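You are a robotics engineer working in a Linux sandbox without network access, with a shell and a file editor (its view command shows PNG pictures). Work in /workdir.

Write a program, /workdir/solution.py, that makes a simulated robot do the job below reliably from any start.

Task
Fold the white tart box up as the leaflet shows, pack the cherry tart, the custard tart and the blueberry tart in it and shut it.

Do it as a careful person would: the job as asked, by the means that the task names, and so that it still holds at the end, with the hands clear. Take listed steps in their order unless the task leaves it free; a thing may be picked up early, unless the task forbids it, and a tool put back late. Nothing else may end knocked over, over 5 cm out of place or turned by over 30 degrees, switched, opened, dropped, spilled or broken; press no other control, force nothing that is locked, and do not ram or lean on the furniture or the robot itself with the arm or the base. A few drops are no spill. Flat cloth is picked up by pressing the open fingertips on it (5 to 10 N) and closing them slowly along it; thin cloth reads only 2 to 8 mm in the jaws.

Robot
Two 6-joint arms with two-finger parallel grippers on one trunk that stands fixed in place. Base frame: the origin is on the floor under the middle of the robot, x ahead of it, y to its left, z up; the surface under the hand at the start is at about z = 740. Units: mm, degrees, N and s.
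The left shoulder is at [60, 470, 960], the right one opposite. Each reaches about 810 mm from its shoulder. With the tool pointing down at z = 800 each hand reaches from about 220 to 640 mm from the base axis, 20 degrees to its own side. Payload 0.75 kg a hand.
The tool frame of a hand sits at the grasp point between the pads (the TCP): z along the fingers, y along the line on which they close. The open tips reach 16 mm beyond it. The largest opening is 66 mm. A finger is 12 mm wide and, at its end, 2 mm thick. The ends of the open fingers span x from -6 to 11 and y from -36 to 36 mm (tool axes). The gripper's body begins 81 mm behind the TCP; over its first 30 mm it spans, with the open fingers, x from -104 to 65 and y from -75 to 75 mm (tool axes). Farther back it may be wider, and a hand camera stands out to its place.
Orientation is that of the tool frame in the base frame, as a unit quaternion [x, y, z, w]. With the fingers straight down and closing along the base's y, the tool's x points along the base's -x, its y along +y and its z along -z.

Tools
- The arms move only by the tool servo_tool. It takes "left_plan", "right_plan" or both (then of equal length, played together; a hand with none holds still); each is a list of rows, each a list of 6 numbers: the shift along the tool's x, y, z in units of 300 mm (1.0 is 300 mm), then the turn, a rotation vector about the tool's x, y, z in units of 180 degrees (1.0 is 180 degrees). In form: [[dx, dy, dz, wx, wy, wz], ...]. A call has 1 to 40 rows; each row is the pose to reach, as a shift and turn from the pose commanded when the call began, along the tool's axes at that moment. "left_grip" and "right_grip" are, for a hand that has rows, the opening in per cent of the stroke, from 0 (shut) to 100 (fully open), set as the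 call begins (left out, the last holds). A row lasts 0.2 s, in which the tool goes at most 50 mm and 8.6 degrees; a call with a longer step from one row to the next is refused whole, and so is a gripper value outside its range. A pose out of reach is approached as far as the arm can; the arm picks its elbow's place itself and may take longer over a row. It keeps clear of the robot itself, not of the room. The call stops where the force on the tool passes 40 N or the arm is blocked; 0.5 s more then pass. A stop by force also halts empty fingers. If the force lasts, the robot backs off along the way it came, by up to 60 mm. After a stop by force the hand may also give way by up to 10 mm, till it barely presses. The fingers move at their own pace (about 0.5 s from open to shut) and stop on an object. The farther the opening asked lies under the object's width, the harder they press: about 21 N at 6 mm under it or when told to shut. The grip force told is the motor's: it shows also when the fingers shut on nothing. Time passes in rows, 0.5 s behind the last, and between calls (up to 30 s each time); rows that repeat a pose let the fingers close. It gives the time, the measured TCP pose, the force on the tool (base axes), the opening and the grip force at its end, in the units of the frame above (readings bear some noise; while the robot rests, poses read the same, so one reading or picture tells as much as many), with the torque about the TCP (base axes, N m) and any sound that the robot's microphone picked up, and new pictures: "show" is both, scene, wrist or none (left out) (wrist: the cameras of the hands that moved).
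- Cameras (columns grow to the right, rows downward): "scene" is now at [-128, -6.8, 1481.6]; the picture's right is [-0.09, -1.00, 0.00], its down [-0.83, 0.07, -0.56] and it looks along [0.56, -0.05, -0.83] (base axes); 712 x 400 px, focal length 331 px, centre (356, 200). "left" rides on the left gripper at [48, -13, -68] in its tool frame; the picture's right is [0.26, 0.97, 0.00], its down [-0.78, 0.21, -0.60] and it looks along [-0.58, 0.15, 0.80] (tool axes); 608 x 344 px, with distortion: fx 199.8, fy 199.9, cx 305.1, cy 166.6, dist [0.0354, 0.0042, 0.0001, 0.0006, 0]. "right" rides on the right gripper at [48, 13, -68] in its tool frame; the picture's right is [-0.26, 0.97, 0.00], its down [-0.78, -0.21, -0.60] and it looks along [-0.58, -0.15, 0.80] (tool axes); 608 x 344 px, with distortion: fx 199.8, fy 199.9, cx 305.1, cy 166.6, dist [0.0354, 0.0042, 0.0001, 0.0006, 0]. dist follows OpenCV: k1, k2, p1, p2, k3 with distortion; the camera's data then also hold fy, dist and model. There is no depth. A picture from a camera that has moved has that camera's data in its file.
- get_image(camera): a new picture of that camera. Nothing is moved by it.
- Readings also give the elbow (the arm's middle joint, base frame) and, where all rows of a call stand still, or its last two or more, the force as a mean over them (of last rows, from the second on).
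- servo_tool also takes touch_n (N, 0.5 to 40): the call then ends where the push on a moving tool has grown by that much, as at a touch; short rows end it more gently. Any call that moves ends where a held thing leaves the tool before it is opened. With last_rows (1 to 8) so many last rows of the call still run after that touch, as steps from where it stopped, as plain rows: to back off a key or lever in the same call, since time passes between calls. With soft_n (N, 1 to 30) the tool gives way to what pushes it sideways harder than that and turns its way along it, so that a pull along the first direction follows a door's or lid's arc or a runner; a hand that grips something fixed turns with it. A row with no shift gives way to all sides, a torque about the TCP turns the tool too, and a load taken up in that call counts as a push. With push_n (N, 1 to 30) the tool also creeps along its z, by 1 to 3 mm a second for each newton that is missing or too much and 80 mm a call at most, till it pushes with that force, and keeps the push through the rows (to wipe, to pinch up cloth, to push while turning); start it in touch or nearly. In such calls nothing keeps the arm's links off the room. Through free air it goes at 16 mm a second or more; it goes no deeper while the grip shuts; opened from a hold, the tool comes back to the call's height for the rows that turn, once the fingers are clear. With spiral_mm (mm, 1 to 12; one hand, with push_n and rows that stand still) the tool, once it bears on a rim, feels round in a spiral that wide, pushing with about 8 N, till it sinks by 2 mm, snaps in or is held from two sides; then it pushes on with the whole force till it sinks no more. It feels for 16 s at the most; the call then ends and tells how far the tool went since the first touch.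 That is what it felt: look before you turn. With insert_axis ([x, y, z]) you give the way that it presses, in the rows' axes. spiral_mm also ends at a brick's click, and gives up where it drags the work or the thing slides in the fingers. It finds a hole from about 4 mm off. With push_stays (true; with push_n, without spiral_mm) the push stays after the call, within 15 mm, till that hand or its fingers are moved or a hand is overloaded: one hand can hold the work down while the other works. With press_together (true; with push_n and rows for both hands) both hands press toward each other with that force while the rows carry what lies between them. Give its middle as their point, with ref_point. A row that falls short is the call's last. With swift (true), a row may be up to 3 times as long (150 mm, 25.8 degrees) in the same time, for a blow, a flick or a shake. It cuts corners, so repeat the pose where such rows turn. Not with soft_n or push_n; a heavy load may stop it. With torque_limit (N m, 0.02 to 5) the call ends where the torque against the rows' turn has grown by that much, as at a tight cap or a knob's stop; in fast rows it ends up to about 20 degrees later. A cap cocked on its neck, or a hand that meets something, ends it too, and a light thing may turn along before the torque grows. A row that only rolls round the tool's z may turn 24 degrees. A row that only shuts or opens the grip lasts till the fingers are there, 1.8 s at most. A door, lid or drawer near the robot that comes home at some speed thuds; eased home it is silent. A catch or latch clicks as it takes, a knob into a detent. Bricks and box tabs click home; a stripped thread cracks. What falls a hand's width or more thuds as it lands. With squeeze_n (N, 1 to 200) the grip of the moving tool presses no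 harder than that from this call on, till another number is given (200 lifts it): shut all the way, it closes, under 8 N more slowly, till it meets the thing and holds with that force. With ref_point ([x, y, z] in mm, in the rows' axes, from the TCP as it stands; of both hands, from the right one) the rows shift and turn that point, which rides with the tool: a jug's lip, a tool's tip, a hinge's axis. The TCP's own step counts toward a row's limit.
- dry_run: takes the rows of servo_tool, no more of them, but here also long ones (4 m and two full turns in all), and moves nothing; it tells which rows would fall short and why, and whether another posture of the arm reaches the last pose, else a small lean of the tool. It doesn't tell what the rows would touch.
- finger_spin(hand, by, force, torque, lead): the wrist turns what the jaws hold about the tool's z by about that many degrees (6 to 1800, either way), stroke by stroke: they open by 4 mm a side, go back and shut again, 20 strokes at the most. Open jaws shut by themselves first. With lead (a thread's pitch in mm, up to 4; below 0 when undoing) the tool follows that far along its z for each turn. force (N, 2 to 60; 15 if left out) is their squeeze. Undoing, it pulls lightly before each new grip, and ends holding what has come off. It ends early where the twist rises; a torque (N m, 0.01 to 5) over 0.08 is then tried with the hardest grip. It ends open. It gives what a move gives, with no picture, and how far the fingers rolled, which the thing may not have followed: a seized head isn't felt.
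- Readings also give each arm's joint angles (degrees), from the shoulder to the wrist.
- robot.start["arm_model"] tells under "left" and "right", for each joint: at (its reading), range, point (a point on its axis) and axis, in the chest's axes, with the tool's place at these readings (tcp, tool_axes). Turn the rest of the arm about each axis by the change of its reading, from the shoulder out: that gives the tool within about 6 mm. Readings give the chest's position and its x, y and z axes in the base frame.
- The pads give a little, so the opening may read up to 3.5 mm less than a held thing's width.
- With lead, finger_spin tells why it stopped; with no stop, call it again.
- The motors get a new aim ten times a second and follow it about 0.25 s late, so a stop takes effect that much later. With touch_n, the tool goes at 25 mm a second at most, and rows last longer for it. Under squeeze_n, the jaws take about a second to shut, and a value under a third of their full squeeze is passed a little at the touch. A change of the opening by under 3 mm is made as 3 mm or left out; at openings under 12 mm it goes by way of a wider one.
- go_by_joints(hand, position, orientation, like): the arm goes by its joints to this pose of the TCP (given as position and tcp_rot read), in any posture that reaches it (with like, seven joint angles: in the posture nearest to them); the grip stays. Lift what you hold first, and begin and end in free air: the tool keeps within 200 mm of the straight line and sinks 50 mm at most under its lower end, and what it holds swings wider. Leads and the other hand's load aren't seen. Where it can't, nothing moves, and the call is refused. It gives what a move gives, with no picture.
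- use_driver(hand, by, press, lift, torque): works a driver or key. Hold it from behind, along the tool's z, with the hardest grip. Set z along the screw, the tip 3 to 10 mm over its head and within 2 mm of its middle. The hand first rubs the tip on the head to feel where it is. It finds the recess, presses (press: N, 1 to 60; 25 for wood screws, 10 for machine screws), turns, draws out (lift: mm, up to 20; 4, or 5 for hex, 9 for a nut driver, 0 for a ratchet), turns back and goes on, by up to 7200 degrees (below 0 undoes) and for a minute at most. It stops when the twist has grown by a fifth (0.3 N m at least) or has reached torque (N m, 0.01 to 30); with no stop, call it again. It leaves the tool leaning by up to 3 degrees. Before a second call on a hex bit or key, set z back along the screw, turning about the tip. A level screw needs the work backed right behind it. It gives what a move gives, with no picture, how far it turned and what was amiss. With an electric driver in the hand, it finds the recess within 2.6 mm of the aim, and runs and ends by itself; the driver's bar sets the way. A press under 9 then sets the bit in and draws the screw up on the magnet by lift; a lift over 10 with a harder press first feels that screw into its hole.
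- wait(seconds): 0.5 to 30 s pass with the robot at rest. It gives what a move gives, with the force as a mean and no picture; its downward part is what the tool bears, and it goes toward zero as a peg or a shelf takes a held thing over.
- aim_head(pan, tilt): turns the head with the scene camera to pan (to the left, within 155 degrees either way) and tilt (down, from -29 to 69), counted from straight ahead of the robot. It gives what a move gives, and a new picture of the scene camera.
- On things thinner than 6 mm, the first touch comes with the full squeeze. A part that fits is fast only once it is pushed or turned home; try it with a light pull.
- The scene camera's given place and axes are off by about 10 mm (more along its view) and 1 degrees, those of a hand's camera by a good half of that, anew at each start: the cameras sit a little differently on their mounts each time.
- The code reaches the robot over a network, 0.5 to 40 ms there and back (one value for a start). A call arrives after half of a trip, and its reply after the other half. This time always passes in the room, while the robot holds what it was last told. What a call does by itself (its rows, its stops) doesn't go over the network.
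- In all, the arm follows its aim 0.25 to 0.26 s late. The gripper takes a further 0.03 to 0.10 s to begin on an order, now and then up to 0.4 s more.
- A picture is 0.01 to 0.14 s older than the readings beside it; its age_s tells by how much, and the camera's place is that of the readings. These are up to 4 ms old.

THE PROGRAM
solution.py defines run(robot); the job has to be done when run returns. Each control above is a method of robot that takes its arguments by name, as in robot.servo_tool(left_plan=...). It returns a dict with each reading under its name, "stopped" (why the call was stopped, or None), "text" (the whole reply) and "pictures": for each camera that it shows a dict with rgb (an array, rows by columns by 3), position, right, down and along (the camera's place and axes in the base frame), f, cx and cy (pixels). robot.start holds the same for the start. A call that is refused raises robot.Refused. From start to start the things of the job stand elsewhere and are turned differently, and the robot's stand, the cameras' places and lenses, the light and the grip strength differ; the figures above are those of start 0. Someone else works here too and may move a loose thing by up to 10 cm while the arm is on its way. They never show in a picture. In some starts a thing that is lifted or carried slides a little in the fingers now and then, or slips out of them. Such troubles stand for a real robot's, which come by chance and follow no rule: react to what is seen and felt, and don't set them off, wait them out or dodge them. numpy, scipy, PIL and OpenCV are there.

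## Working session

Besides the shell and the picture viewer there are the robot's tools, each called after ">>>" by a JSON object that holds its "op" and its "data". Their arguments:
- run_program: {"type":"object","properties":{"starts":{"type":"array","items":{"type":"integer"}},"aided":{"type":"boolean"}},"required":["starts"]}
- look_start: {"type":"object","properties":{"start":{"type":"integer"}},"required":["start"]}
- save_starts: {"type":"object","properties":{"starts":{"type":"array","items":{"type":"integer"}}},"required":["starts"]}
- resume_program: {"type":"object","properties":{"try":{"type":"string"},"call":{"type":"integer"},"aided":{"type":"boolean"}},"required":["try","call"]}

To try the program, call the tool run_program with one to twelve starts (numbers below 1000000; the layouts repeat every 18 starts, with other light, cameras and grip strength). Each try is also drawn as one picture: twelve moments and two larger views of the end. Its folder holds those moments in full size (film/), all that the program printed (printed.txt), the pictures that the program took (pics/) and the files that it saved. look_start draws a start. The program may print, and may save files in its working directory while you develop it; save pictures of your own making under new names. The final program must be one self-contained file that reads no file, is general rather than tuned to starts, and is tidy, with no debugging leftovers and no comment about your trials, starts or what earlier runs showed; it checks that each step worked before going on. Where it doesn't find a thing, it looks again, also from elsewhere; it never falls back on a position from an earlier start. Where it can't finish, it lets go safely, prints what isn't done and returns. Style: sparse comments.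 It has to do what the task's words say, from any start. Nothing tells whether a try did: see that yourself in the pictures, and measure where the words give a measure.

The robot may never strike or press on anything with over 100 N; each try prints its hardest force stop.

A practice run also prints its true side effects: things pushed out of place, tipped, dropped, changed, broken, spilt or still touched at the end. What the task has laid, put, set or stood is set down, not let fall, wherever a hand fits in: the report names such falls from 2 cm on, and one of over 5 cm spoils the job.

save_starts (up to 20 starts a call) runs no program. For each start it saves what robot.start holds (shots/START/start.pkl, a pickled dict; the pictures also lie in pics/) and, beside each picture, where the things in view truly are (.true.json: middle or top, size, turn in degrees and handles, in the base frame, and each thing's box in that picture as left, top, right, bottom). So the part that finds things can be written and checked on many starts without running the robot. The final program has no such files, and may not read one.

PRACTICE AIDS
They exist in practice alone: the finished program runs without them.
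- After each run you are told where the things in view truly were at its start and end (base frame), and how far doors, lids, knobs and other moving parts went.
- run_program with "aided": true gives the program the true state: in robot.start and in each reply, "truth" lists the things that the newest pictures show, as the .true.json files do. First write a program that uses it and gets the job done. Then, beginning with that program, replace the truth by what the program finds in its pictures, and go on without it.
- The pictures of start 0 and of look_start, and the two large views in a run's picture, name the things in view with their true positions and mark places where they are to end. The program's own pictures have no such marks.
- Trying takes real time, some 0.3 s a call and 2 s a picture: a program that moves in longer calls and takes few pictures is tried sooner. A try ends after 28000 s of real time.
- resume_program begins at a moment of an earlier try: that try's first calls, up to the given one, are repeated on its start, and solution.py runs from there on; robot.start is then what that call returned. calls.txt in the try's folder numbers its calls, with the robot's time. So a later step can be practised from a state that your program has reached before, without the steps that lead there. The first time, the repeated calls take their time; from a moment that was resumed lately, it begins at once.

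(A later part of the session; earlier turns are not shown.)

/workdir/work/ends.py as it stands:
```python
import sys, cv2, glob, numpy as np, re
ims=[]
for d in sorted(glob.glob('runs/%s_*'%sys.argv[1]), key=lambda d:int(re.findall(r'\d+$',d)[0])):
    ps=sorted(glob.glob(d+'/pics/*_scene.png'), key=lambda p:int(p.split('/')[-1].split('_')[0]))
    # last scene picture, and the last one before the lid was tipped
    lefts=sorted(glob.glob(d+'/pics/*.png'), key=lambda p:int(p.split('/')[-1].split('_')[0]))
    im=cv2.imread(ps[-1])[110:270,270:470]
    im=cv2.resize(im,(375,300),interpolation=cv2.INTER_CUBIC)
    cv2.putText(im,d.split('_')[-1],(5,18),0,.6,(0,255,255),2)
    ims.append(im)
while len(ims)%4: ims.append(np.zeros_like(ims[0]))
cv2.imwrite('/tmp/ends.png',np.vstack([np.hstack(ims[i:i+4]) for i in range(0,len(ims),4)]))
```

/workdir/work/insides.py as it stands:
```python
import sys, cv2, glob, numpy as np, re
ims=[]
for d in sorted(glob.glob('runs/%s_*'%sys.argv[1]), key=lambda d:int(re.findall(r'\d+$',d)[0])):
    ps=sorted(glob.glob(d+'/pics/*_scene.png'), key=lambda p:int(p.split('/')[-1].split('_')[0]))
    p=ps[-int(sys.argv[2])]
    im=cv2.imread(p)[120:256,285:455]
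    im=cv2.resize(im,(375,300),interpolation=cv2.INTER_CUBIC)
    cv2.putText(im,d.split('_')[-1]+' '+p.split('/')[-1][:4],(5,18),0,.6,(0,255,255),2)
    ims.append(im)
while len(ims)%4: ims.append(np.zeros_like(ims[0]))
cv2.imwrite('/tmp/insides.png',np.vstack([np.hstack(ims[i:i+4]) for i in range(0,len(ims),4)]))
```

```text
truly, at the end (base frame, mm): white tart box middle [435.0, -1.0, 741.0], turned 8.0 degrees; white tart box wall top middle [447.0, -86.0, 795.0], turned to 80.9 degrees (shut 90.0, open 0.0); white tart box back wall middle [423.0, 89.0, 768.0], turned to 87.8 degrees (shut 90.0, open 0.0); white tart box front wall middle [448.0, -89.0, 768.0], turned to 89.5 degrees (shut 90.0, open 0.0); white tart box inner wall middle [447.0, -82.0, 769.0], turned to 98.3 degrees (shut 90.0, open 0.0)
truly, parts that move: white tart box left side turns from 90 (shut) to 0 (open) degrees: -0 at the start, -0 to 148.3 on the way, 89.9 at the end; white tart box left front ear turns from 90 (shut) to 0 (open) degrees: -0 at the start, -33.8 to 149.1 on the way, 89.8 at the end; white tart box front wall turns from 90 (shut) to 0 (open) degrees: -0 at the start, -0.1 to 90.6 on the way, 89.5 at the end; white tart box left back ear turns from 90 (shut) to 0 (open) degrees: 0 at the start, -33.8 to 151.9 on the way, 90.7 at the end; white tart box wall top turns from 90 (shut) to 0 (open) degrees: -0 at the start, -0 to 97.3 on the way, 80.9 at the end; white tart box inner wall turns from 90 (shut) to 0 (open) degrees: -0 at the start, -0 to 108 on the way, 98.3 at the end; white tart box back wall turns from 90 (shut) to 0 (open) degrees: -0 at the start, -0.4 to 90.5 on the way, 87.8 at the end; white tart box right side turns from 90 (shut) to 0 (open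) degrees: -0 at the start, -0 to 144.9 on the way, 91.3 at the end
fold the far side: the left hand was stopped (stopped in row 10 (left hand): the force on the tool passed its limit at 40 N (the readings are from after the stop); the commanded pose is now the measured one)
fold the far side: the left hand was stopped (stopped in row 1 (left hand): the force on the tool passed its limit at 40 N (the readings are from after the stop); the commanded pose is now the measured one)
fold the far side: the left hand was stopped (stopped in row 5 (left hand): the force on the tool passed its limit at 40 N (the readings are from after the stop); the commanded pose is now the measured one)
clear the hands: the left hand was stopped (stopped in row 1 (left hand): the force on the tool passed its limit at 40 N (the readings are from after the stop); the commanded pose is now the measured one)
The box is folded, packed and shut.

start 166: the program ran to its end; ended at 1391 s after 750 calls; force stops 1, the hardest at 40 N; side effects: none; picture: runs/100_start166/film.png
truly, at the start (base frame, mm): white tart box middle [437.0, 5.0, 741.0], turned -9.0 degrees; cherry tart middle [396.0, -294.0, 751.0], turned 25.0 degrees; white tart box inside top [437.0, 6.0, 743.0], turned -9.0 degrees; custard tart middle [588.0, -271.0, 751.0], turned 115.0 degrees; blueberry tart middle [295.0, -316.0, 751.0], turned 10.0 degrees; white tart box left side middle [327.0, 21.0, 741.0], turned to -0.0 degrees (shut 90.0, open 0.0); white tart box left front ear middle [310.0, -92.0, 741.0], turned to -0.0 degrees (shut 90.0, open 0.0); white tart box front wall middle [419.0, -110.0, 741.0], turned to -0.0 degrees (shut 90.0, open 0.0); white tart box left back ear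 middle [345.0, 135.0, 741.0], turned to 0.0 degrees (shut 90.0, open 0.0); white tart box wall top middle [415.0, -139.0, 741.0], turned to -0.0 degrees (shut 90.0, open 0.0); white tart box back wall middle [454.0, 119.0, 741.0], turned to -0.0 degrees (shut 90.0, open 0.0); white tart box inner wall middle [410.0, -168.0, 741.0], turned to -0.0 degrees (shut 90.0, open 0.0); white tart box right side middle [546.0, -12.0, 741.0], turned to -0.0 degrees (shut 90.0, open 0.0); white tart box right front ear middle [529.0, -126.0, 741.0], turned to -0.0 degrees (shut 90.0, open 0.0); white tart box right back ear middle [563.0, 102.0, 741.0], turned to 0.0 degrees (shut 90.0, open 0.0); white tart box left lid wing middle [372.0, 247.0, 741.0], turned to 0.0 degrees (shut 90.0, open 0.0)
truly, at the end (base frame, mm): white tart box inside top [436.0, -17.0, 743.0], turned 14.0 degrees; white tart box wall top middle [457.0, -102.0, 795.0], turned to 88.5 degrees (shut 90.0, open 0.0); white tart box front wall middle [458.0, -105.0, 768.0], turned to 89.5 degrees (shut 90.0, open 0.0); white tart box inner wall middle [456.0, -98.0, 769.0], turned to 90.7 degrees (shut 90.0, open 0.0); white tart box back wall middle [414.0, 69.0, 768.0], turned to 87.7 degrees (shut 90.0, open 0.0); white tart box left side middle [355.0, -39.0, 768.0], turned to 91.1 degrees (shut 90.0, open 0.0)
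truly, parts that move: white tart box left side turns from 90 (shut) to 0 (open) degrees: -0 at the start, -0 to 158.6 on the way, 91.1 at the end; white tart box left front ear turns from 90 (shut) to 0 (open) degrees: -0 at the start, -70.8 to 149.7 on the way, 89.6 at the end; white tart box front wall turns from 90 (shut) to 0 (open) degrees: -0 at the start, -0.1 to 90.8 on the way, 89.5 at the end; white tart box left back ear turns from 90 (shut) to 0 (open) degrees: 0 at the start, -70.7 to 151.7 on the way, 90.4 at the end; white tart box wall top turns from 90 (shut) to 0 (open) degrees: -0 at the start, -0 to 97.5 on the way, 88.5 at the end; white tart box back wall turns from 90 (shut) to 0 (open) degrees: -0 at the start, -1 to 90.5 on the way, 87.7 at the end; white tart box inner wall turns from 90 (shut) to 0 (open) degrees: -0 at the start, -0 to 100.2 on the way, 90.7 at the end; white tart box right side turns from 90 (shut) to 0 (open) degrees: -0 at the start, -0 to 158 on the way, 90.5 at the end
The box is folded, packed and shut.

start 167: the program ran to its end; ended at 1636 s after 899 calls; force stops 3, the hardest at 40 N; side effects: none; picture: runs/100_start167/film.png
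truly, at the start (base frame, mm): white tart box middle [316.0, 259.0, 741.0], turned 33.0 degrees; cherry tart middle [455.0, -103.0, 751.0], turned -141.0 degrees; white tart box inside top [315.0, 260.0, 743.0], turned 33.0 degrees; custard tart middle [569.0, 186.0, 751.0], turned -167.0 degrees; blueberry tart middle [546.0, 27.0, 751.0], turned 23.0 degrees; white tart box right side middle [408.0, 319.0, 741.0], turned to -0.0 degrees (shut 90.0, open 0.0); leaflet middle [604.0, 429.0, 873.0], turned -46.0 degrees; white tart box right back ear middle [345.0, 416.0, 741.0], turned to 0.0 degrees (shut 90.0, open 0.0); white tart box right front ear middle [471.0, 223.0, 741.0], turned to -0.0 degrees (shut 90.0, open 0.0); white tart box back wall middle [252.0, 356.0, 741.0], turned to -0.0 degrees (shut 90.0, open 0.0); white tart box front wall middle [379.0, 162.0, 741.0], turned to -0.0 degrees (shut 90.0, open 0.0); white tart box left front ear middle [286.0, 102.0, 741.0], turned to -0.0 degrees (shut 90.0, open 0.0); white tart box wall top middle [395.0, 137.0, 741.0], turned to -0.0 degrees (shut 90.0, open 0.0); white tart box inner wall middle [412.0, 112.0, 741.0], turned to -0.0 degrees (shut 90.0, open 0.0); white tart box right lid wing middle [273.0, 506.0, 741.0], turned to 0.0 degrees (shut 90.0, open 0.0); white tart box left side middle [223.0, 198.0, 741.0], turned to -0.0 degrees (shut 90.0, open 0.0)
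truly, at the end (base frame, mm): leaflet middle [604.0, 429.0, 873.0], turned -46.0 degrees; white tart box wall top middle [445.0, -98.0, 795.0], turned to 84.3 degrees (shut 90.0, open 0.0); white tart box front wall middle [446.0, -101.0, 768.0], turned to 89.5 degrees (shut 90.0, open 0.0); white tart box inner wall middle [444.0, -94.0, 769.0], turned to 94.9 degrees (shut 90.0, open 0.0); white tart box back wall middle [406.0, 74.0, 768.0], turned to 87.7 degrees (shut 90.0, open 0.0)
truly, parts that move: white tart box right side turns from 90 (shut) to 0 (open) degrees: -0 at the start, -0 to 157.7 on the way, 90 at the end; white tart box right back ear turns from 90 (shut) to 0 (open) degrees: 0 at the start, -67.8 to 151.1 on the way, 90.2 at the end; white tart box right front ear turns from 90 (shut) to 0 (open) degrees: -0 at the start, -67.9 to 149.7 on the way, 89.6 at the end; white tart box back wall turns from 90 (shut) to 0 (open) degrees: -0 at the start, -1.2 to 90.5 on the way, 87.7 at the end; white tart box front wall turns from 90 (shut) to 0 (open) degrees: -0 at the start, -0.1 to 90.6 on the way, 89.5 at the end; white tart box left front ear turns from 90 (shut) to 0 (open) degrees: -0 at the start, -66.6 to 150.1 on the way, 89.6 at the end; white tart box wall top turns from 90 (shut) to 0 (open) degrees: -0 at the start, -0.1 to 97.7 on the way, 84.3 at the end; white tart box inner wall turns from 90 (shut) to 0 (open) degrees: -0 at the start, -0 to 109.5 on the way, 94.9 at the end
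fold the far side: the left hand was stopped (stopped in row 2 (left hand): the force on the tool passed its limit at 40 N (the readings are from after the stop); the commanded pose is now the measured one)
fold the near side: the left hand was stopped (stopped in row 13 (left hand): the force on the tool passed its limit at 40 N (the readings are from after the stop); the commanded pose is now the measured one)
set the blueberry tart aside: a hand finds no room for its work
make room: the tarts are in the way
pack the custard tart: a hand finds no room for its work
The box is folded, packed and shut.

start 168: the program ran to its end; ended at 1490 s after 835 calls; force stops 1, the hardest at 40 N; side effects: none; picture: runs/100_start168/film.png
truly, at the start (base frame, mm): white tart box middle [398.0, 47.0, 741.0], turned 12.0 degrees; cherry tart middle [324.0, -234.0, 751.0], turned 120.0 degrees; white tart box inside top [398.0, 49.0, 743.0], turned 12.0 degrees; custard tart middle [427.0, -218.0, 751.0], turned 20.0 degrees; blueberry tart middle [676.0, -257.0, 751.0], turned 104.0 degrees; white tart box back wall middle [374.0, 160.0, 741.0], turned to -0.0 degrees (shut 90.0, open 0.0); white tart box left side middle [290.0, 24.0, 741.0], turned to -0.0 degrees (shut 90.0, open 0.0); white tart box left back ear middle [266.0, 136.0, 741.0], turned to 0.0 degrees (shut 90.0, open 0.0); white tart box right side middle [507.0, 70.0, 741.0], turned to -0.0 degrees (shut 90.0, open 0.0); white tart box right back ear middle [482.0, 183.0, 741.0], turned to 0.0 degrees (shut 90.0, open 0.0); white tart box front wall middle [423.0, -66.0, 741.0], turned to -0.0 degrees (shut 90.0, open 0.0); white tart box lid middle [351.0, 268.0, 741.0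], turned to -0.0 degrees (shut 90.0, open 0.0); white tart box left front ear middle [314.0, -89.0, 741.0], turned to -0.0 degrees (shut 90.0, open 0.0); white tart box left lid wing middle [252.0, 251.0, 741.0], turned to 0.0 degrees (shut 90.0, open 0.0); white tart box wall top middle [429.0, -95.0, 741.0], turned to -0.0 degrees (shut 90.0, open 0.0); white tart box right lid wing middle [448.0, 293.0, 741.0], turned to 0.0 degrees (shut 90.0, open 0.0)
truly, at the end (base frame, mm): white tart box wall top middle [448.0, -88.0, 795.0], turned to 81.4 degrees (shut 90.0, open 0.0); white tart box back wall middle [424.0, 86.0, 768.0], turned to 87.8 degrees (shut 90.0, open 0.0); white tart box front wall middle [449.0, -92.0, 768.0], turned to 89.5 degrees (shut 90.0, open 0.0); white tart box inner wall middle [448.0, -85.0, 769.0], turned to 97.7 degrees (shut 90.0, open 0.0)
truly, parts that move: white tart box back wall turns from 90 (shut) to 0 (open) degrees: -0 at the start, -0.7 to 90.5 on the way, 87.8 at the end; white tart box left side turns from 90 (shut) to 0 (open) degrees: -0 at the start, -0 to 157.9 on the way, 90.9 at the end; white tart box left back ear turns from 90 (shut) to 0 (open) degrees: 0 at the start, -68.6 to 151.7 on the way, 90.5 at the end; white tart box right side turns from 90 (shut) to 0 (open) degrees: -0 at the start, -0 to 157.3 on the way, 91.3 at the end; white tart box right back ear turns from 90 (shut) to 0 (open) degrees: 0 at the start, -66.4 to 152.7 on the way, 91 at the end; white tart box front wall turns from 90 (shut) to 0 (open) degrees: -0 at the start, -0.1 to 90.7 on the way, 89.5 at the end; white tart box lid turns from 90 (shut) to 0 (open) degrees: -0 at the start, -0.2 to 94.4 on the way, 94.4 at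 the end; white tart box left front ear turns from 90 (shut) to 0 (open) degrees: -0 at the start, -68.6 to 149.9 on the way, 89.6 at the end
lock the front wall: the right hand was stopped (stopped in row 2 (left hand): the force on the tool passed its limit at 40 N (the readings are from after the stop); the commanded pose is now the measured one)
The box is folded, packed and shut.

start 169: the program ran to its end; ended at 1501 s after 836 calls; force stops 0; side effects: none; picture: runs/100_start169/film.png
truly, at the start (base frame, mm): white tart box middle [409.0, 273.0, 741.0], turned 44.0 degrees; cherry tart middle [339.0, -10.0, 751.0], turned -8.0 degrees; white tart box inside top [408.0, 275.0, 743.0], turned 44.0 degrees; custard tart middle [513.0, -42.0, 751.0], turned 33.0 degrees; blueberry tart middle [605.0, 80.0, 751.0], turned 79.0 degrees; leaflet middle [591.0, 480.0, 873.0], turned -38.0 degrees; white tart box right back ear middle [408.0, 433.0, 741.0], turned to 0.0 degrees (shut 90.0, open 0.0); white tart box right side middle [488.0, 351.0, 741.0], turned to -0.0 degrees (shut 90.0, open 0.0); white tart box back wall middle [328.0, 356.0, 741.0], turned to -0.0 degrees (shut 90.0, open 0.0); white tart box left front ear middle [411.0, 114.0, 741.0], turned to -0.0 degrees (shut 90.0, open 0.0); white tart box right lid wing middle [320.0, 508.0, 741.0], turned to 0.0 degrees (shut 90.0, open 0.0); white tart box right front ear middle [569.0, 269.0, 741.0], turned to -0.0 degrees (shut 90.0, open 0.0); white tart box lid middle [251.0, 435.0, 741.0], turned to 0.0 degrees (shut 90.0, open 0.0); white tart box front wall middle [491.0, 191.0, 741.0], turned to -0.0 degrees (shut 90.0, open 0.0); white tart box left back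 ear middle [250.0, 278.0, 741.0], turned to 0.0 degrees (shut 90.0, open 0.0); white tart box left side middle [330.0, 196.0, 741.0], turned to -0.0 degrees (shut 90.0, open 0.0)
truly, at the end (base frame, mm): white tart box middle [431.0, -17.0, 741.0], turned 14.0 degrees; leaflet middle [591.0, 480.0, 873.0], turned -38.0 degrees; white tart box wall top middle [452.0, -101.0, 795.0], turned to 81.8 degrees (shut 90.0, open 0.0); white tart box front wall middle [452.0, -104.0, 768.0], turned to 89.5 degrees (shut 90.0, open 0.0); white tart box inner wall middle [451.0, -97.0, 769.0], turned to 97.4 degrees (shut 90.0, open 0.0); white tart box back wall middle [410.0, 70.0, 768.0], turned to 87.8 degrees (shut 90.0, open 0.0)
truly, parts that move: white tart box right back ear turns from 90 (shut) to 0 (open) degrees: 0 at the start, -70.8 to 151 on the way, 90.1 at the end; white tart box right side turns from 90 (shut) to 0 (open) degrees: -0 at the start, -0 to 158.6 on the way, 90.1 at the end; white tart box back wall turns from 90 (shut) to 0 (open) degrees: -0 at the start, -1 to 90.5 on the way, 87.8 at the end; white tart box left front ear turns from 90 (shut) to 0 (open) degrees: -0 at the start, -65.6 to 149.3 on the way, 89.6 at the end; white tart box right lid wing turns from 90 (shut) to 0 (open) degrees: 0 at the start, 0 to 153.9 on the way, 91.5 at the end; white tart box right front ear turns from 90 (shut) to 0 (open) degrees: -0 at the start, -70.9 to 150.1 on the way, 89.8 at the end; white tart box lid turns from 90 (shut) to 0 (open) degrees: 0 at the start, -0.6 to 94.5 on the way, 94.5 at the end; white tart box front wall turns from 90 (shut) to 0 (open) degrees: -0 at the start, -0.1 to 90.8 on the way, 89.5 at the end
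The box is folded, packed and shut.

start 170: the program ran to its end; ended at 1380 s after 779 calls; force stops 1, the hardest at 40 N; side effects: none; picture: runs/100_start170/film.png
truly, at the start (base frame, mm): white tart box middle [397.0, 5.0, 741.0], turned -4.0 degrees; cherry tart middle [278.0, -252.0, 751.0], turned 103.0 degrees; white tart box inside top [397.0, 6.0, 743.0], turned -4.0 degrees; custard tart middle [487.0, -296.0, 751.0], turned 114.0 degrees; blueberry tart middle [589.0, -265.0, 751.0], turned 117.0 degrees; white tart box left side middle [286.0, 12.0, 741.0], turned to -0.0 degrees (shut 90.0, open 0.0); white tart box left front ear middle [279.0, -103.0, 741.0], turned to -0.0 degrees (shut 90.0, open 0.0); white tart box left back ear middle [294.0, 127.0, 741.0], turned to 0.0 degrees (shut 90.0, open 0.0); white tart box inner wall middle [385.0, -170.0, 741.0], turned to -0.0 degrees (shut 90.0, open 0.0); white tart box front wall middle [389.0, -111.0, 741.0], turned to -0.0 degrees (shut 90.0, open 0.0); white tart box back wall middle [404.0, 120.0, 741.0], turned to -0.0 degrees (shut 90.0, open 0.0); white tart box wall top middle [387.0, -141.0, 741.0], turned to -0.0 degrees (shut 90.0, open 0.0); white tart box right side middle [507.0, -3.0, 741.0], turned to -0.0 degrees (shut 90.0, open 0.0); white tart box right front ear middle [499.0, -118.0, 741.0], turned to -0.0 degrees (shut 90.0, open 0.0); white tart box left lid wing middle [312.0, 240.0, 741.0], turned to 0.0 degrees (shut 90.0, open 0.0); white tart box right back ear middle [514.0, 112.0, 741.0], turned to 0.0 degrees (shut 90.0, open 0.0)
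truly, at the end (base frame, mm): white tart box middle [439.0, -15.0, 741.0], turned 8.0 degrees; white tart box wall top middle [451.0, -100.0, 795.0], turned to 80.8 degrees (shut 90.0, open 0.0); white tart box front wall middle [451.0, -104.0, 768.0], turned to 89.5 degrees (shut 90.0, open 0.0); white tart box inner wall middle [450.0, -97.0, 769.0], turned to 98.3 degrees (shut 90.0, open 0.0); white tart box back wall middle [426.0, 74.0, 768.0], turned to 87.8 degrees (shut 90.0, open 0.0)
truly, parts that move: white tart box left side turns from 90 (shut) to 0 (open) degrees: -0 at the start, -0 to 157.6 on the way, 89.6 at the end; white tart box left front ear turns from 90 (shut) to 0 (open) degrees: -0 at the start, -67.7 to 149.6 on the way, 89.6 at the end; white tart box left back ear turns from 90 (shut) to 0 (open) degrees: 0 at the start, -67.6 to 151.8 on the way, 90.1 at the end; white tart box inner wall turns from 90 (shut) to 0 (open) degrees: -0 at the start, -0.2 to 108.9 on the way, 98.3 at the end; white tart box front wall turns from 90 (shut) to 0 (open) degrees: -0 at the start, -0.2 to 90.5 on the way, 89.5 at the end; white tart box back wall turns from 90 (shut) to 0 (open) degrees: -0 at the start, -1.7 to 90.5 on the way, 87.8 at the end; white tart box wall top turns from 90 (shut) to 0 (open) degrees: -0 at the start, -1.2 to 97.7 on the way, 80.8 at the end; white tart box right side turns from 90 (shut) to 0 (open) degrees: -0 at the start, -0 to 157.9 on the way, 90.2 at the end
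The box is folded, packed and shut.

start 171: the program ran to its end; ended at 1498 s after 830 calls; force stops 0; side effects: none; picture: runs/100_start171/film.png
truly, at the start (base frame, mm): white tart box middle [331.0, 216.0, 741.0], turned 52.0 degrees; cherry tart middle [510.0, -100.0, 751.0], turned 136.0 degrees; white tart box inside top [330.0, 217.0, 743.0], turned 52.0 degrees; custard tart middle [456.0, -14.0, 751.0], turned 125.0 degrees; blueberry tart middle [616.0, 189.0, 751.0], turned -122.0 degrees; white tart box right side middle [399.0, 303.0, 741.0], turned to -0.0 degrees (shut 90.0, open 0.0); white tart box right front ear middle [490.0, 233.0, 741.0], turned to -0.0 degrees (shut 90.0, open 0.0); white tart box front wall middle [422.0, 145.0, 741.0], turned to -0.0 degrees (shut 90.0, open 0.0); white tart box right back ear middle [308.0, 374.0, 741.0], turned to 0.0 degrees (shut 90.0, open 0.0); white tart box wall top middle [446.0, 127.0, 741.0], turned to -0.0 degrees (shut 90.0, open 0.0); white tart box back wall middle [239.0, 287.0, 741.0], turned to -0.0 degrees (shut 90.0, open 0.0); white tart box inner wall middle [469.0, 109.0, 741.0], turned to -0.0 degrees (shut 90.0, open 0.0); white tart box left side middle [263.0, 128.0, 741.0], turned to -0.0 degrees (shut 90.0, open 0.0); leaflet middle [509.0, 516.0, 873.0], turned -46.0 degrees; white tart box left front ear middle [354.0, 58.0, 741.0], turned to -0.0 degrees (shut 90.0, open 0.0); white tart box right lid wing middle [211.0, 436.0, 741.0], turned to 0.0 degrees (shut 90.0, open 0.0)
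truly, at the end (base frame, mm): white tart box middle [428.0, -38.0, 741.0], turned 13.0 degrees; white tart box inside top [428.0, -36.0, 743.0], turned 13.0 degrees; leaflet middle [509.0, 516.0, 873.0], turned -46.0 degrees; white tart box wall top middle [447.0, -122.0, 795.0], turned to 80.9 degrees (shut 90.0, open 0.0); white tart box front wall middle [448.0, -125.0, 768.0], turned to 89.5 degrees (shut 90.0, open 0.0); white tart box inner wall middle [446.0, -118.0, 769.0], turned to 98.2 degrees (shut 90.0, open 0.0); white tart box left side middle [346.0, -57.0, 768.0], turned to 90.6 degrees (shut 90.0, open 0.0); white tart box back wall middle [408.0, 49.0, 768.0], turned to 88.6 degrees (shut 90.0, open 0.0)
truly, parts that move: white tart box right side turns from 90 (shut) to 0 (open) degrees: -0 at the start, -0 to 157.9 on the way, 89.6 at the end; white tart box right front ear turns from 90 (shut) to 0 (open) degrees: -0 at the start, -68.6 to 150 on the way, 89.9 at the end; white tart box front wall turns from 90 (shut) to 0 (open) degrees: -0 at the start, -0.1 to 90.6 on the way, 89.5 at the end; white tart box right back ear turns from 90 (shut) to 0 (open) degrees: 0 at the start, -68.6 to 150.7 on the way, 90.1 at the end; white tart box wall top turns from 90 (shut) to 0 (open) degrees: -0 at the start, -0.4 to 97.9 on the way, 80.9 at the end; white tart box back wall turns from 90 (shut) to 0 (open) degrees: -0 at the start, -0.9 to 90.5 on the way, 88.6 at the end; white tart box inner wall turns from 90 (shut) to 0 (open) degrees: -0 at the start, -0.1 to 109.8 on the way, 98.2 at the end; white tart box left side turns from 90 (shut) to 0 (open) degrees: -0 at the start, -0 to 157.9 on the way, 90.6 at the end
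The box is folded, packed and shut.

start 172: the program ran to its end; ended at 1584 s after 904 calls; force stops 1, the hardest at 40 N; side effects: none; picture: runs/100_start172/film.png
truly, at the start (base frame, mm): white tart box middle [427.0, 34.0, 741.0], turned 1.0 degrees; cherry tart middle [333.0, -248.0, 751.0], turned -47.0 degrees; white tart box inside top [427.0, 36.0, 743.0], turned 1.0 degrees; custard tart middle [454.0, -297.0, 751.0], turned -66.0 degrees; blueberry tart middle [640.0, -253.0, 751.0], turned 46.0 degrees; white tart box left side middle [316.0, 32.0, 741.0], turned to -0.0 degrees (shut 90.0, open 0.0); white tart box left back ear middle [315.0, 148.0, 741.0], turned to 0.0 degrees (shut 90.0, open 0.0); white tart box back wall middle [426.0, 150.0, 741.0], turned to -0.0 degrees (shut 90.0, open 0.0); white tart box left front ear middle [318.0, -83.0, 741.0], turned to -0.0 degrees (shut 90.0, open 0.0); white tart box front wall middle [429.0, -82.0, 741.0], turned to -0.0 degrees (shut 90.0, open 0.0); white tart box right side middle [538.0, 36.0, 741.0], turned to -0.0 degrees (shut 90.0, open 0.0); white tart box wall top middle [429.0, -112.0, 741.0], turned to -0.0 degrees (shut 90.0, open 0.0); white tart box left lid wing middle [324.0, 262.0, 741.0], turned to 0.0 degrees (shut 90.0, open 0.0); white tart box right back ear middle [536.0, 151.0, 741.0], turned to 0.0 degrees (shut 90.0, open 0.0); white tart box lid middle [424.0, 260.0, 741.0], turned to 0.0 degrees (shut 90.0, open 0.0); white tart box inner wall middle [430.0, -141.0, 741.0], turned to -0.0 degrees (shut 90.0, open 0.0)
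truly, at the end (base frame, mm): white tart box middle [437.0, -19.0, 741.0], turned 3.0 degrees; white tart box wall top middle [442.0, -105.0, 795.0], turned to 80.3 degrees (shut 90.0, open 0.0); white tart box front wall middle [442.0, -108.0, 768.0], turned to 89.6 degrees (shut 90.0, open 0.0); white tart box inner wall middle [441.0, -101.0, 769.0], turned to 98.8 degrees (shut 90.0, open 0.0); white tart box back wall middle [432.0, 71.0, 768.0], turned to 87.8 degrees (shut 90.0, open 0.0)
truly, parts that move: white tart box left side turns from 90 (shut) to 0 (open) degrees: -0 at the start, -0 to 158.2 on the way, 90.9 at the end; white tart box left back ear turns from 90 (shut) to 0 (open) degrees: 0 at the start, -69.3 to 151.3 on the way, 90.1 at the end; white tart box back wall turns from 90 (shut) to 0 (open) degrees: -0 at the start, -1.7 to 90.5 on the way, 87.8 at the end; white tart box left front ear turns from 90 (shut) to 0 (open) degrees: -0 at the start, -69.3 to 150.5 on the way, 89.6 at the end; white tart box front wall turns from 90 (shut) to 0 (open) degrees: -0 at the start, -0.1 to 90.5 on the way, 89.6 at the end; white tart box right side turns from 90 (shut) to 0 (open) degrees: -0 at the start, -0 to 156.5 on the way, 90.1 at the end; white tart box wall top turns from 90 (shut) to 0 (open) degrees: -0 at the start, -0 to 97.1 on the way, 80.3 at the end; white tart box left lid wing turns from 90 (shut) to 0 (open) degrees: 0 at the start, 0 to 153.9 on the way, 91.1 at the end
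fold the far side: the left hand was stopped (stopped in row 2 (left hand): the force on the tool passed its limit at 40 N (the readings are from after the stop); the commanded pose is now the measured one)
The box is folded, packed and shut.

start 173: the program ran to its end; ended at 1489 s after 828 calls; force stops 3, the hardest at 40 N; side effects: none; picture: runs/100_start173/film.png
truly, at the start (base frame, mm): white tart box middle [302.0, 188.0, 741.0], turned 64.0 degrees; cherry tart middle [466.0, -59.0, 751.0], turned -46.0 degrees; white tart box inside top [300.0, 189.0, 743.0], turned 64.0 degrees; custard tart middle [563.0, -214.0, 751.0], turned -103.0 degrees; blueberry tart middle [591.0, 178.0, 751.0], turned -136.0 degrees; leaflet middle [629.0, 384.0, 873.0], turned -44.0 degrees; white tart box right front ear middle [454.0, 238.0, 741.0], turned to -0.0 degrees (shut 90.0, open 0.0); white tart box right side middle [350.0, 288.0, 741.0], turned to -0.0 degrees (shut 90.0, open 0.0); white tart box front wall middle [406.0, 138.0, 741.0], turned to -0.0 degrees (shut 90.0, open 0.0); white tart box wall top middle [433.0, 125.0, 741.0], turned to -0.0 degrees (shut 90.0, open 0.0); white tart box right back ear middle [246.0, 338.0, 741.0], turned to 0.0 degrees (shut 90.0, open 0.0); white tart box inner wall middle [460.0, 112.0, 741.0], turned to -0.0 degrees (shut 90.0, open 0.0); white tart box left front ear middle [357.0, 39.0, 741.0], turned to -0.0 degrees (shut 90.0, open 0.0); white tart box left side middle [254.0, 88.0, 741.0], turned to -0.0 degrees (shut 90.0, open 0.0); white tart box back wall middle [198.0, 238.0, 741.0], turned to -0.0 degrees (shut 90.0, open 0.0)
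truly, at the end (base frame, mm): white tart box inside top [435.0, -16.0, 743.0], turned 14.0 degrees; leaflet middle [629.0, 384.0, 873.0], turned -44.0 degrees; white tart box wall top middle [456.0, -101.0, 795.0], turned to 82.1 degrees (shut 90.0, open 0.0); white tart box front wall middle [457.0, -104.0, 768.0], turned to 89.5 degrees (shut 90.0, open 0.0); white tart box inner wall middle [455.0, -97.0, 769.0], turned to 97.1 degrees (shut 90.0, open 0.0); white tart box back wall middle [414.0, 70.0, 768.0], turned to 88.9 degrees (shut 90.0, open 0.0)
truly, parts that move: white tart box right front ear turns from 90 (shut) to 0 (open) degrees: -0 at the start, -70.7 to 150 on the way, 89.6 at the end; white tart box right side turns from 90 (shut) to 0 (open) degrees: -0 at the start, -0 to 158.5 on the way, 90.7 at the end; white tart box front wall turns from 90 (shut) to 0 (open) degrees: -0 at the start, -0.1 to 90.6 on the way, 89.5 at the end; white tart box wall top turns from 90 (shut) to 0 (open) degrees: -0 at the start, -0 to 97.5 on the way, 82.1 at the end; white tart box right back ear turns from 90 (shut) to 0 (open) degrees: 0 at the start, -70.6 to 151.7 on the way, 90.6 at the end; white tart box inner wall turns from 90 (shut) to 0 (open) degrees: -0 at the start, -0 to 100.9 on the way, 97.1 at the end; white tart box left front ear turns from 90 (shut) to 0 (open) degrees: -0 at the start, -67.6 to 149.2 on the way, 89.6 at the end; white tart box left side turns from 90 (shut) to 0 (open) degrees: -0 at the start, -0 to 157.6 on the way, 89.6 at the end
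fold the far side: the left hand was stopped (stopped in row 13 (left hand): the force on the tool passed its limit at 40 N (the readings are from after the stop); the commanded pose is now the measured one)
fold the near side: the left hand was stopped (stopped in row 2 (left hand): the force on the tool passed its limit at 40 N (the readings are from after the stop); the commanded pose is now the measured one)
set the cherry tart aside: a hand finds no room for its work
make room: the tarts are in the way
fold the near side: the left hand was stopped (stopped in row 2 (left hand): the force on the tool passed its limit at 40 N (the readings are from after the stop); the commanded pose is now the measured one)
set the cherry tart aside: a hand finds no room for its work
make room: the tarts are in the way
The box is folded, packed and shut.
```

```bash
cd /workdir && ls runs/100_start162 && python work/ends.py 100 && python work/insides.py 100 4 && cmp solution.py work/final_v5.py && echo same
```

```text
calls.txt
film
film.png
pics
printed.txt
solution.py
same
```

View /tmp/ends.png

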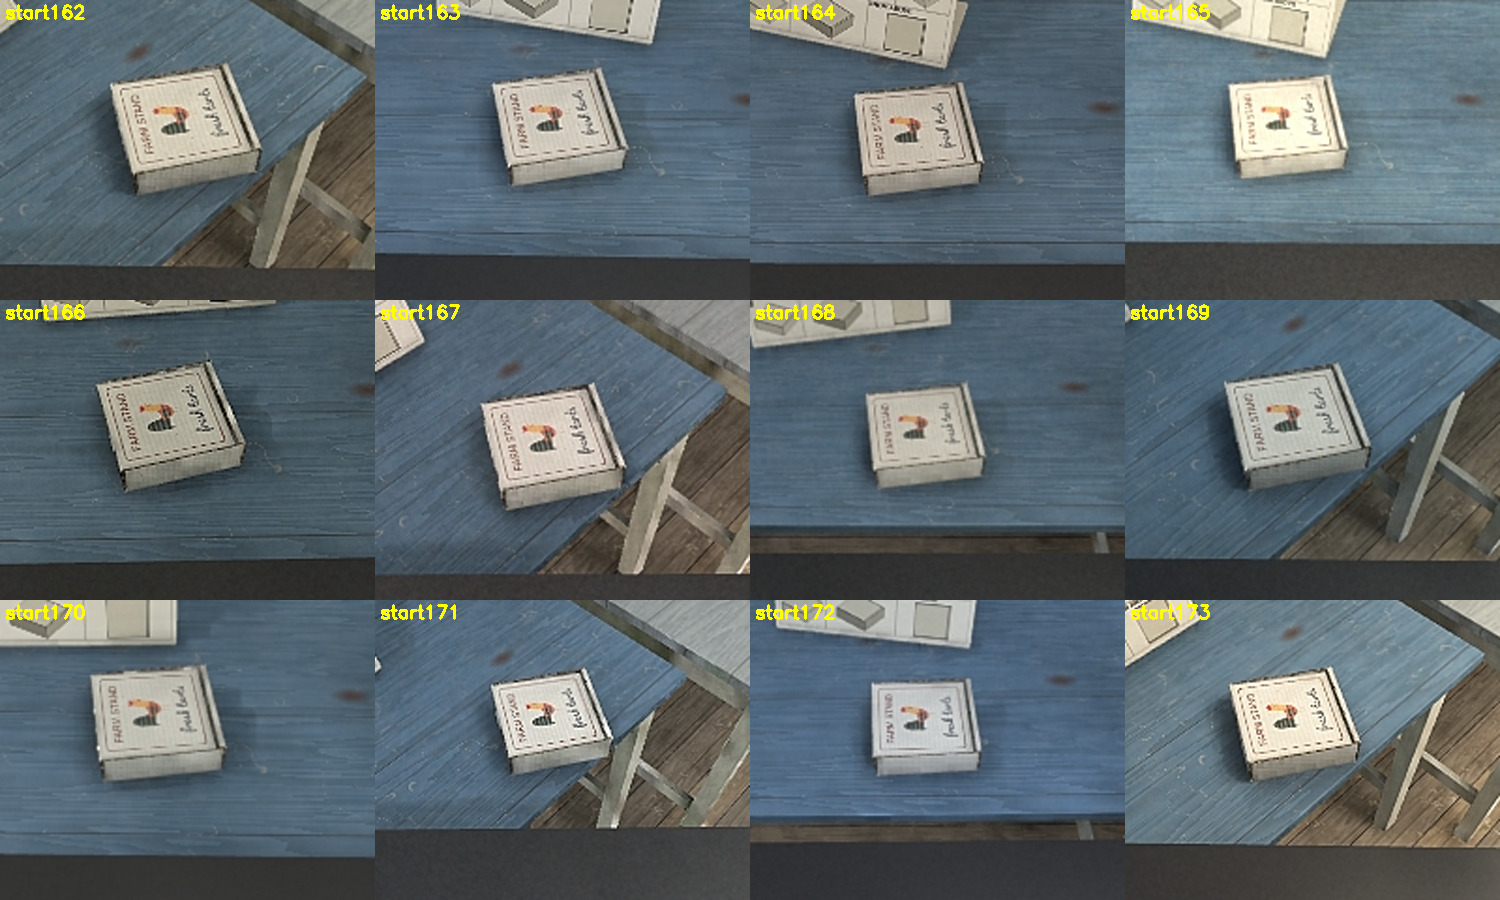

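View /tmp/insides.png

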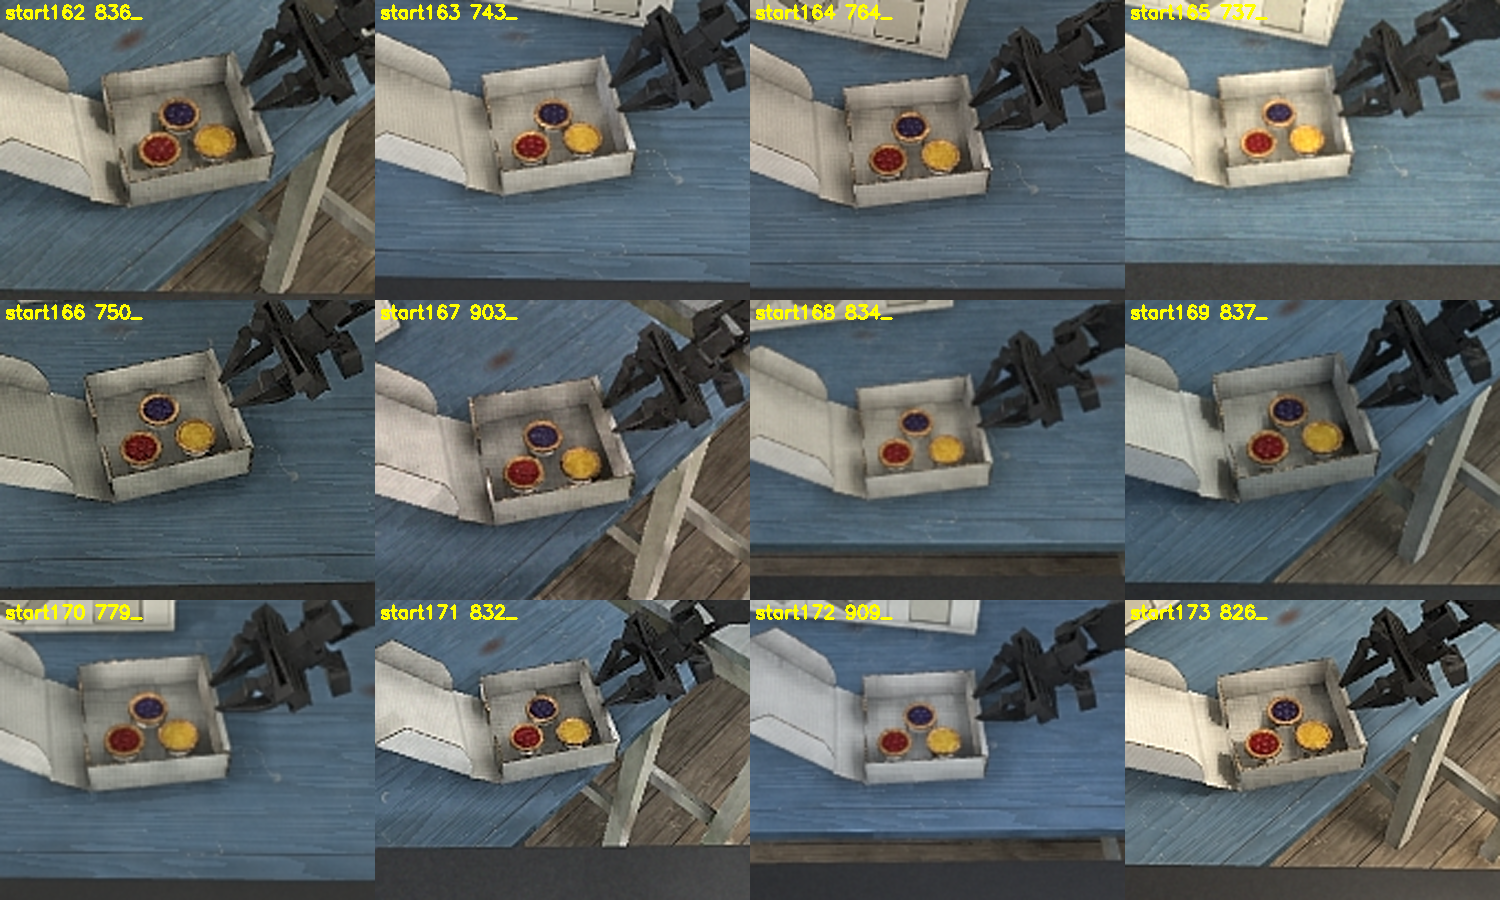

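```bash
cd /workdir && grep -nE "truth|open\(|imread|imwrite|pickle|np\.load|np\.save|aided|start ?[0-9]|trial|earlier run" solution.py | head; echo ---; grep -nE "^(import|from) " solution.py; echo ---; python -m py_compile solution.py && echo compiles; for d in runs/099_* runs/100_*; do cmp -s $d/solution.py solution.py || echo "differs $d"; done; echo ---; cat runs/099_*/printed.txt runs/100_*/printed.txt | sed -E 's/\(stopped in row.*//' | sort | uniq -c | sort -rn; echo ---; grep -ilE "slip|left the tool|thud|fell" runs/099_*/calls.txt runs/100_*/calls.txt runs/099_*/printed.txt runs/100_*/printed.txt
```

```text
---
1:from contextlib import suppress
2:from functools import partial
3:from itertools import islice, product
5:import cv2
6:import numpy as np
7:from scipy.ndimage import map_coordinates
8:from scipy.optimize import least_squares
9:from scipy.spatial.transform import Rotation
---
compiles
---
     24 The box is folded, packed and shut.
      9 fold the far side: the left hand was stopped 
      7 fold the near side: the left hand was stopped 
      3 make room: the tarts are in the way
      2 set the cherry tart aside: a hand finds no room for its work
      2 lock the front wall: the right hand was stopped 
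      2 clear the hands: the left hand was stopped 
      1 set the blueberry tart aside: a hand finds no room for its work
      1 pack the custard tart: a hand finds no room for its work
---
```

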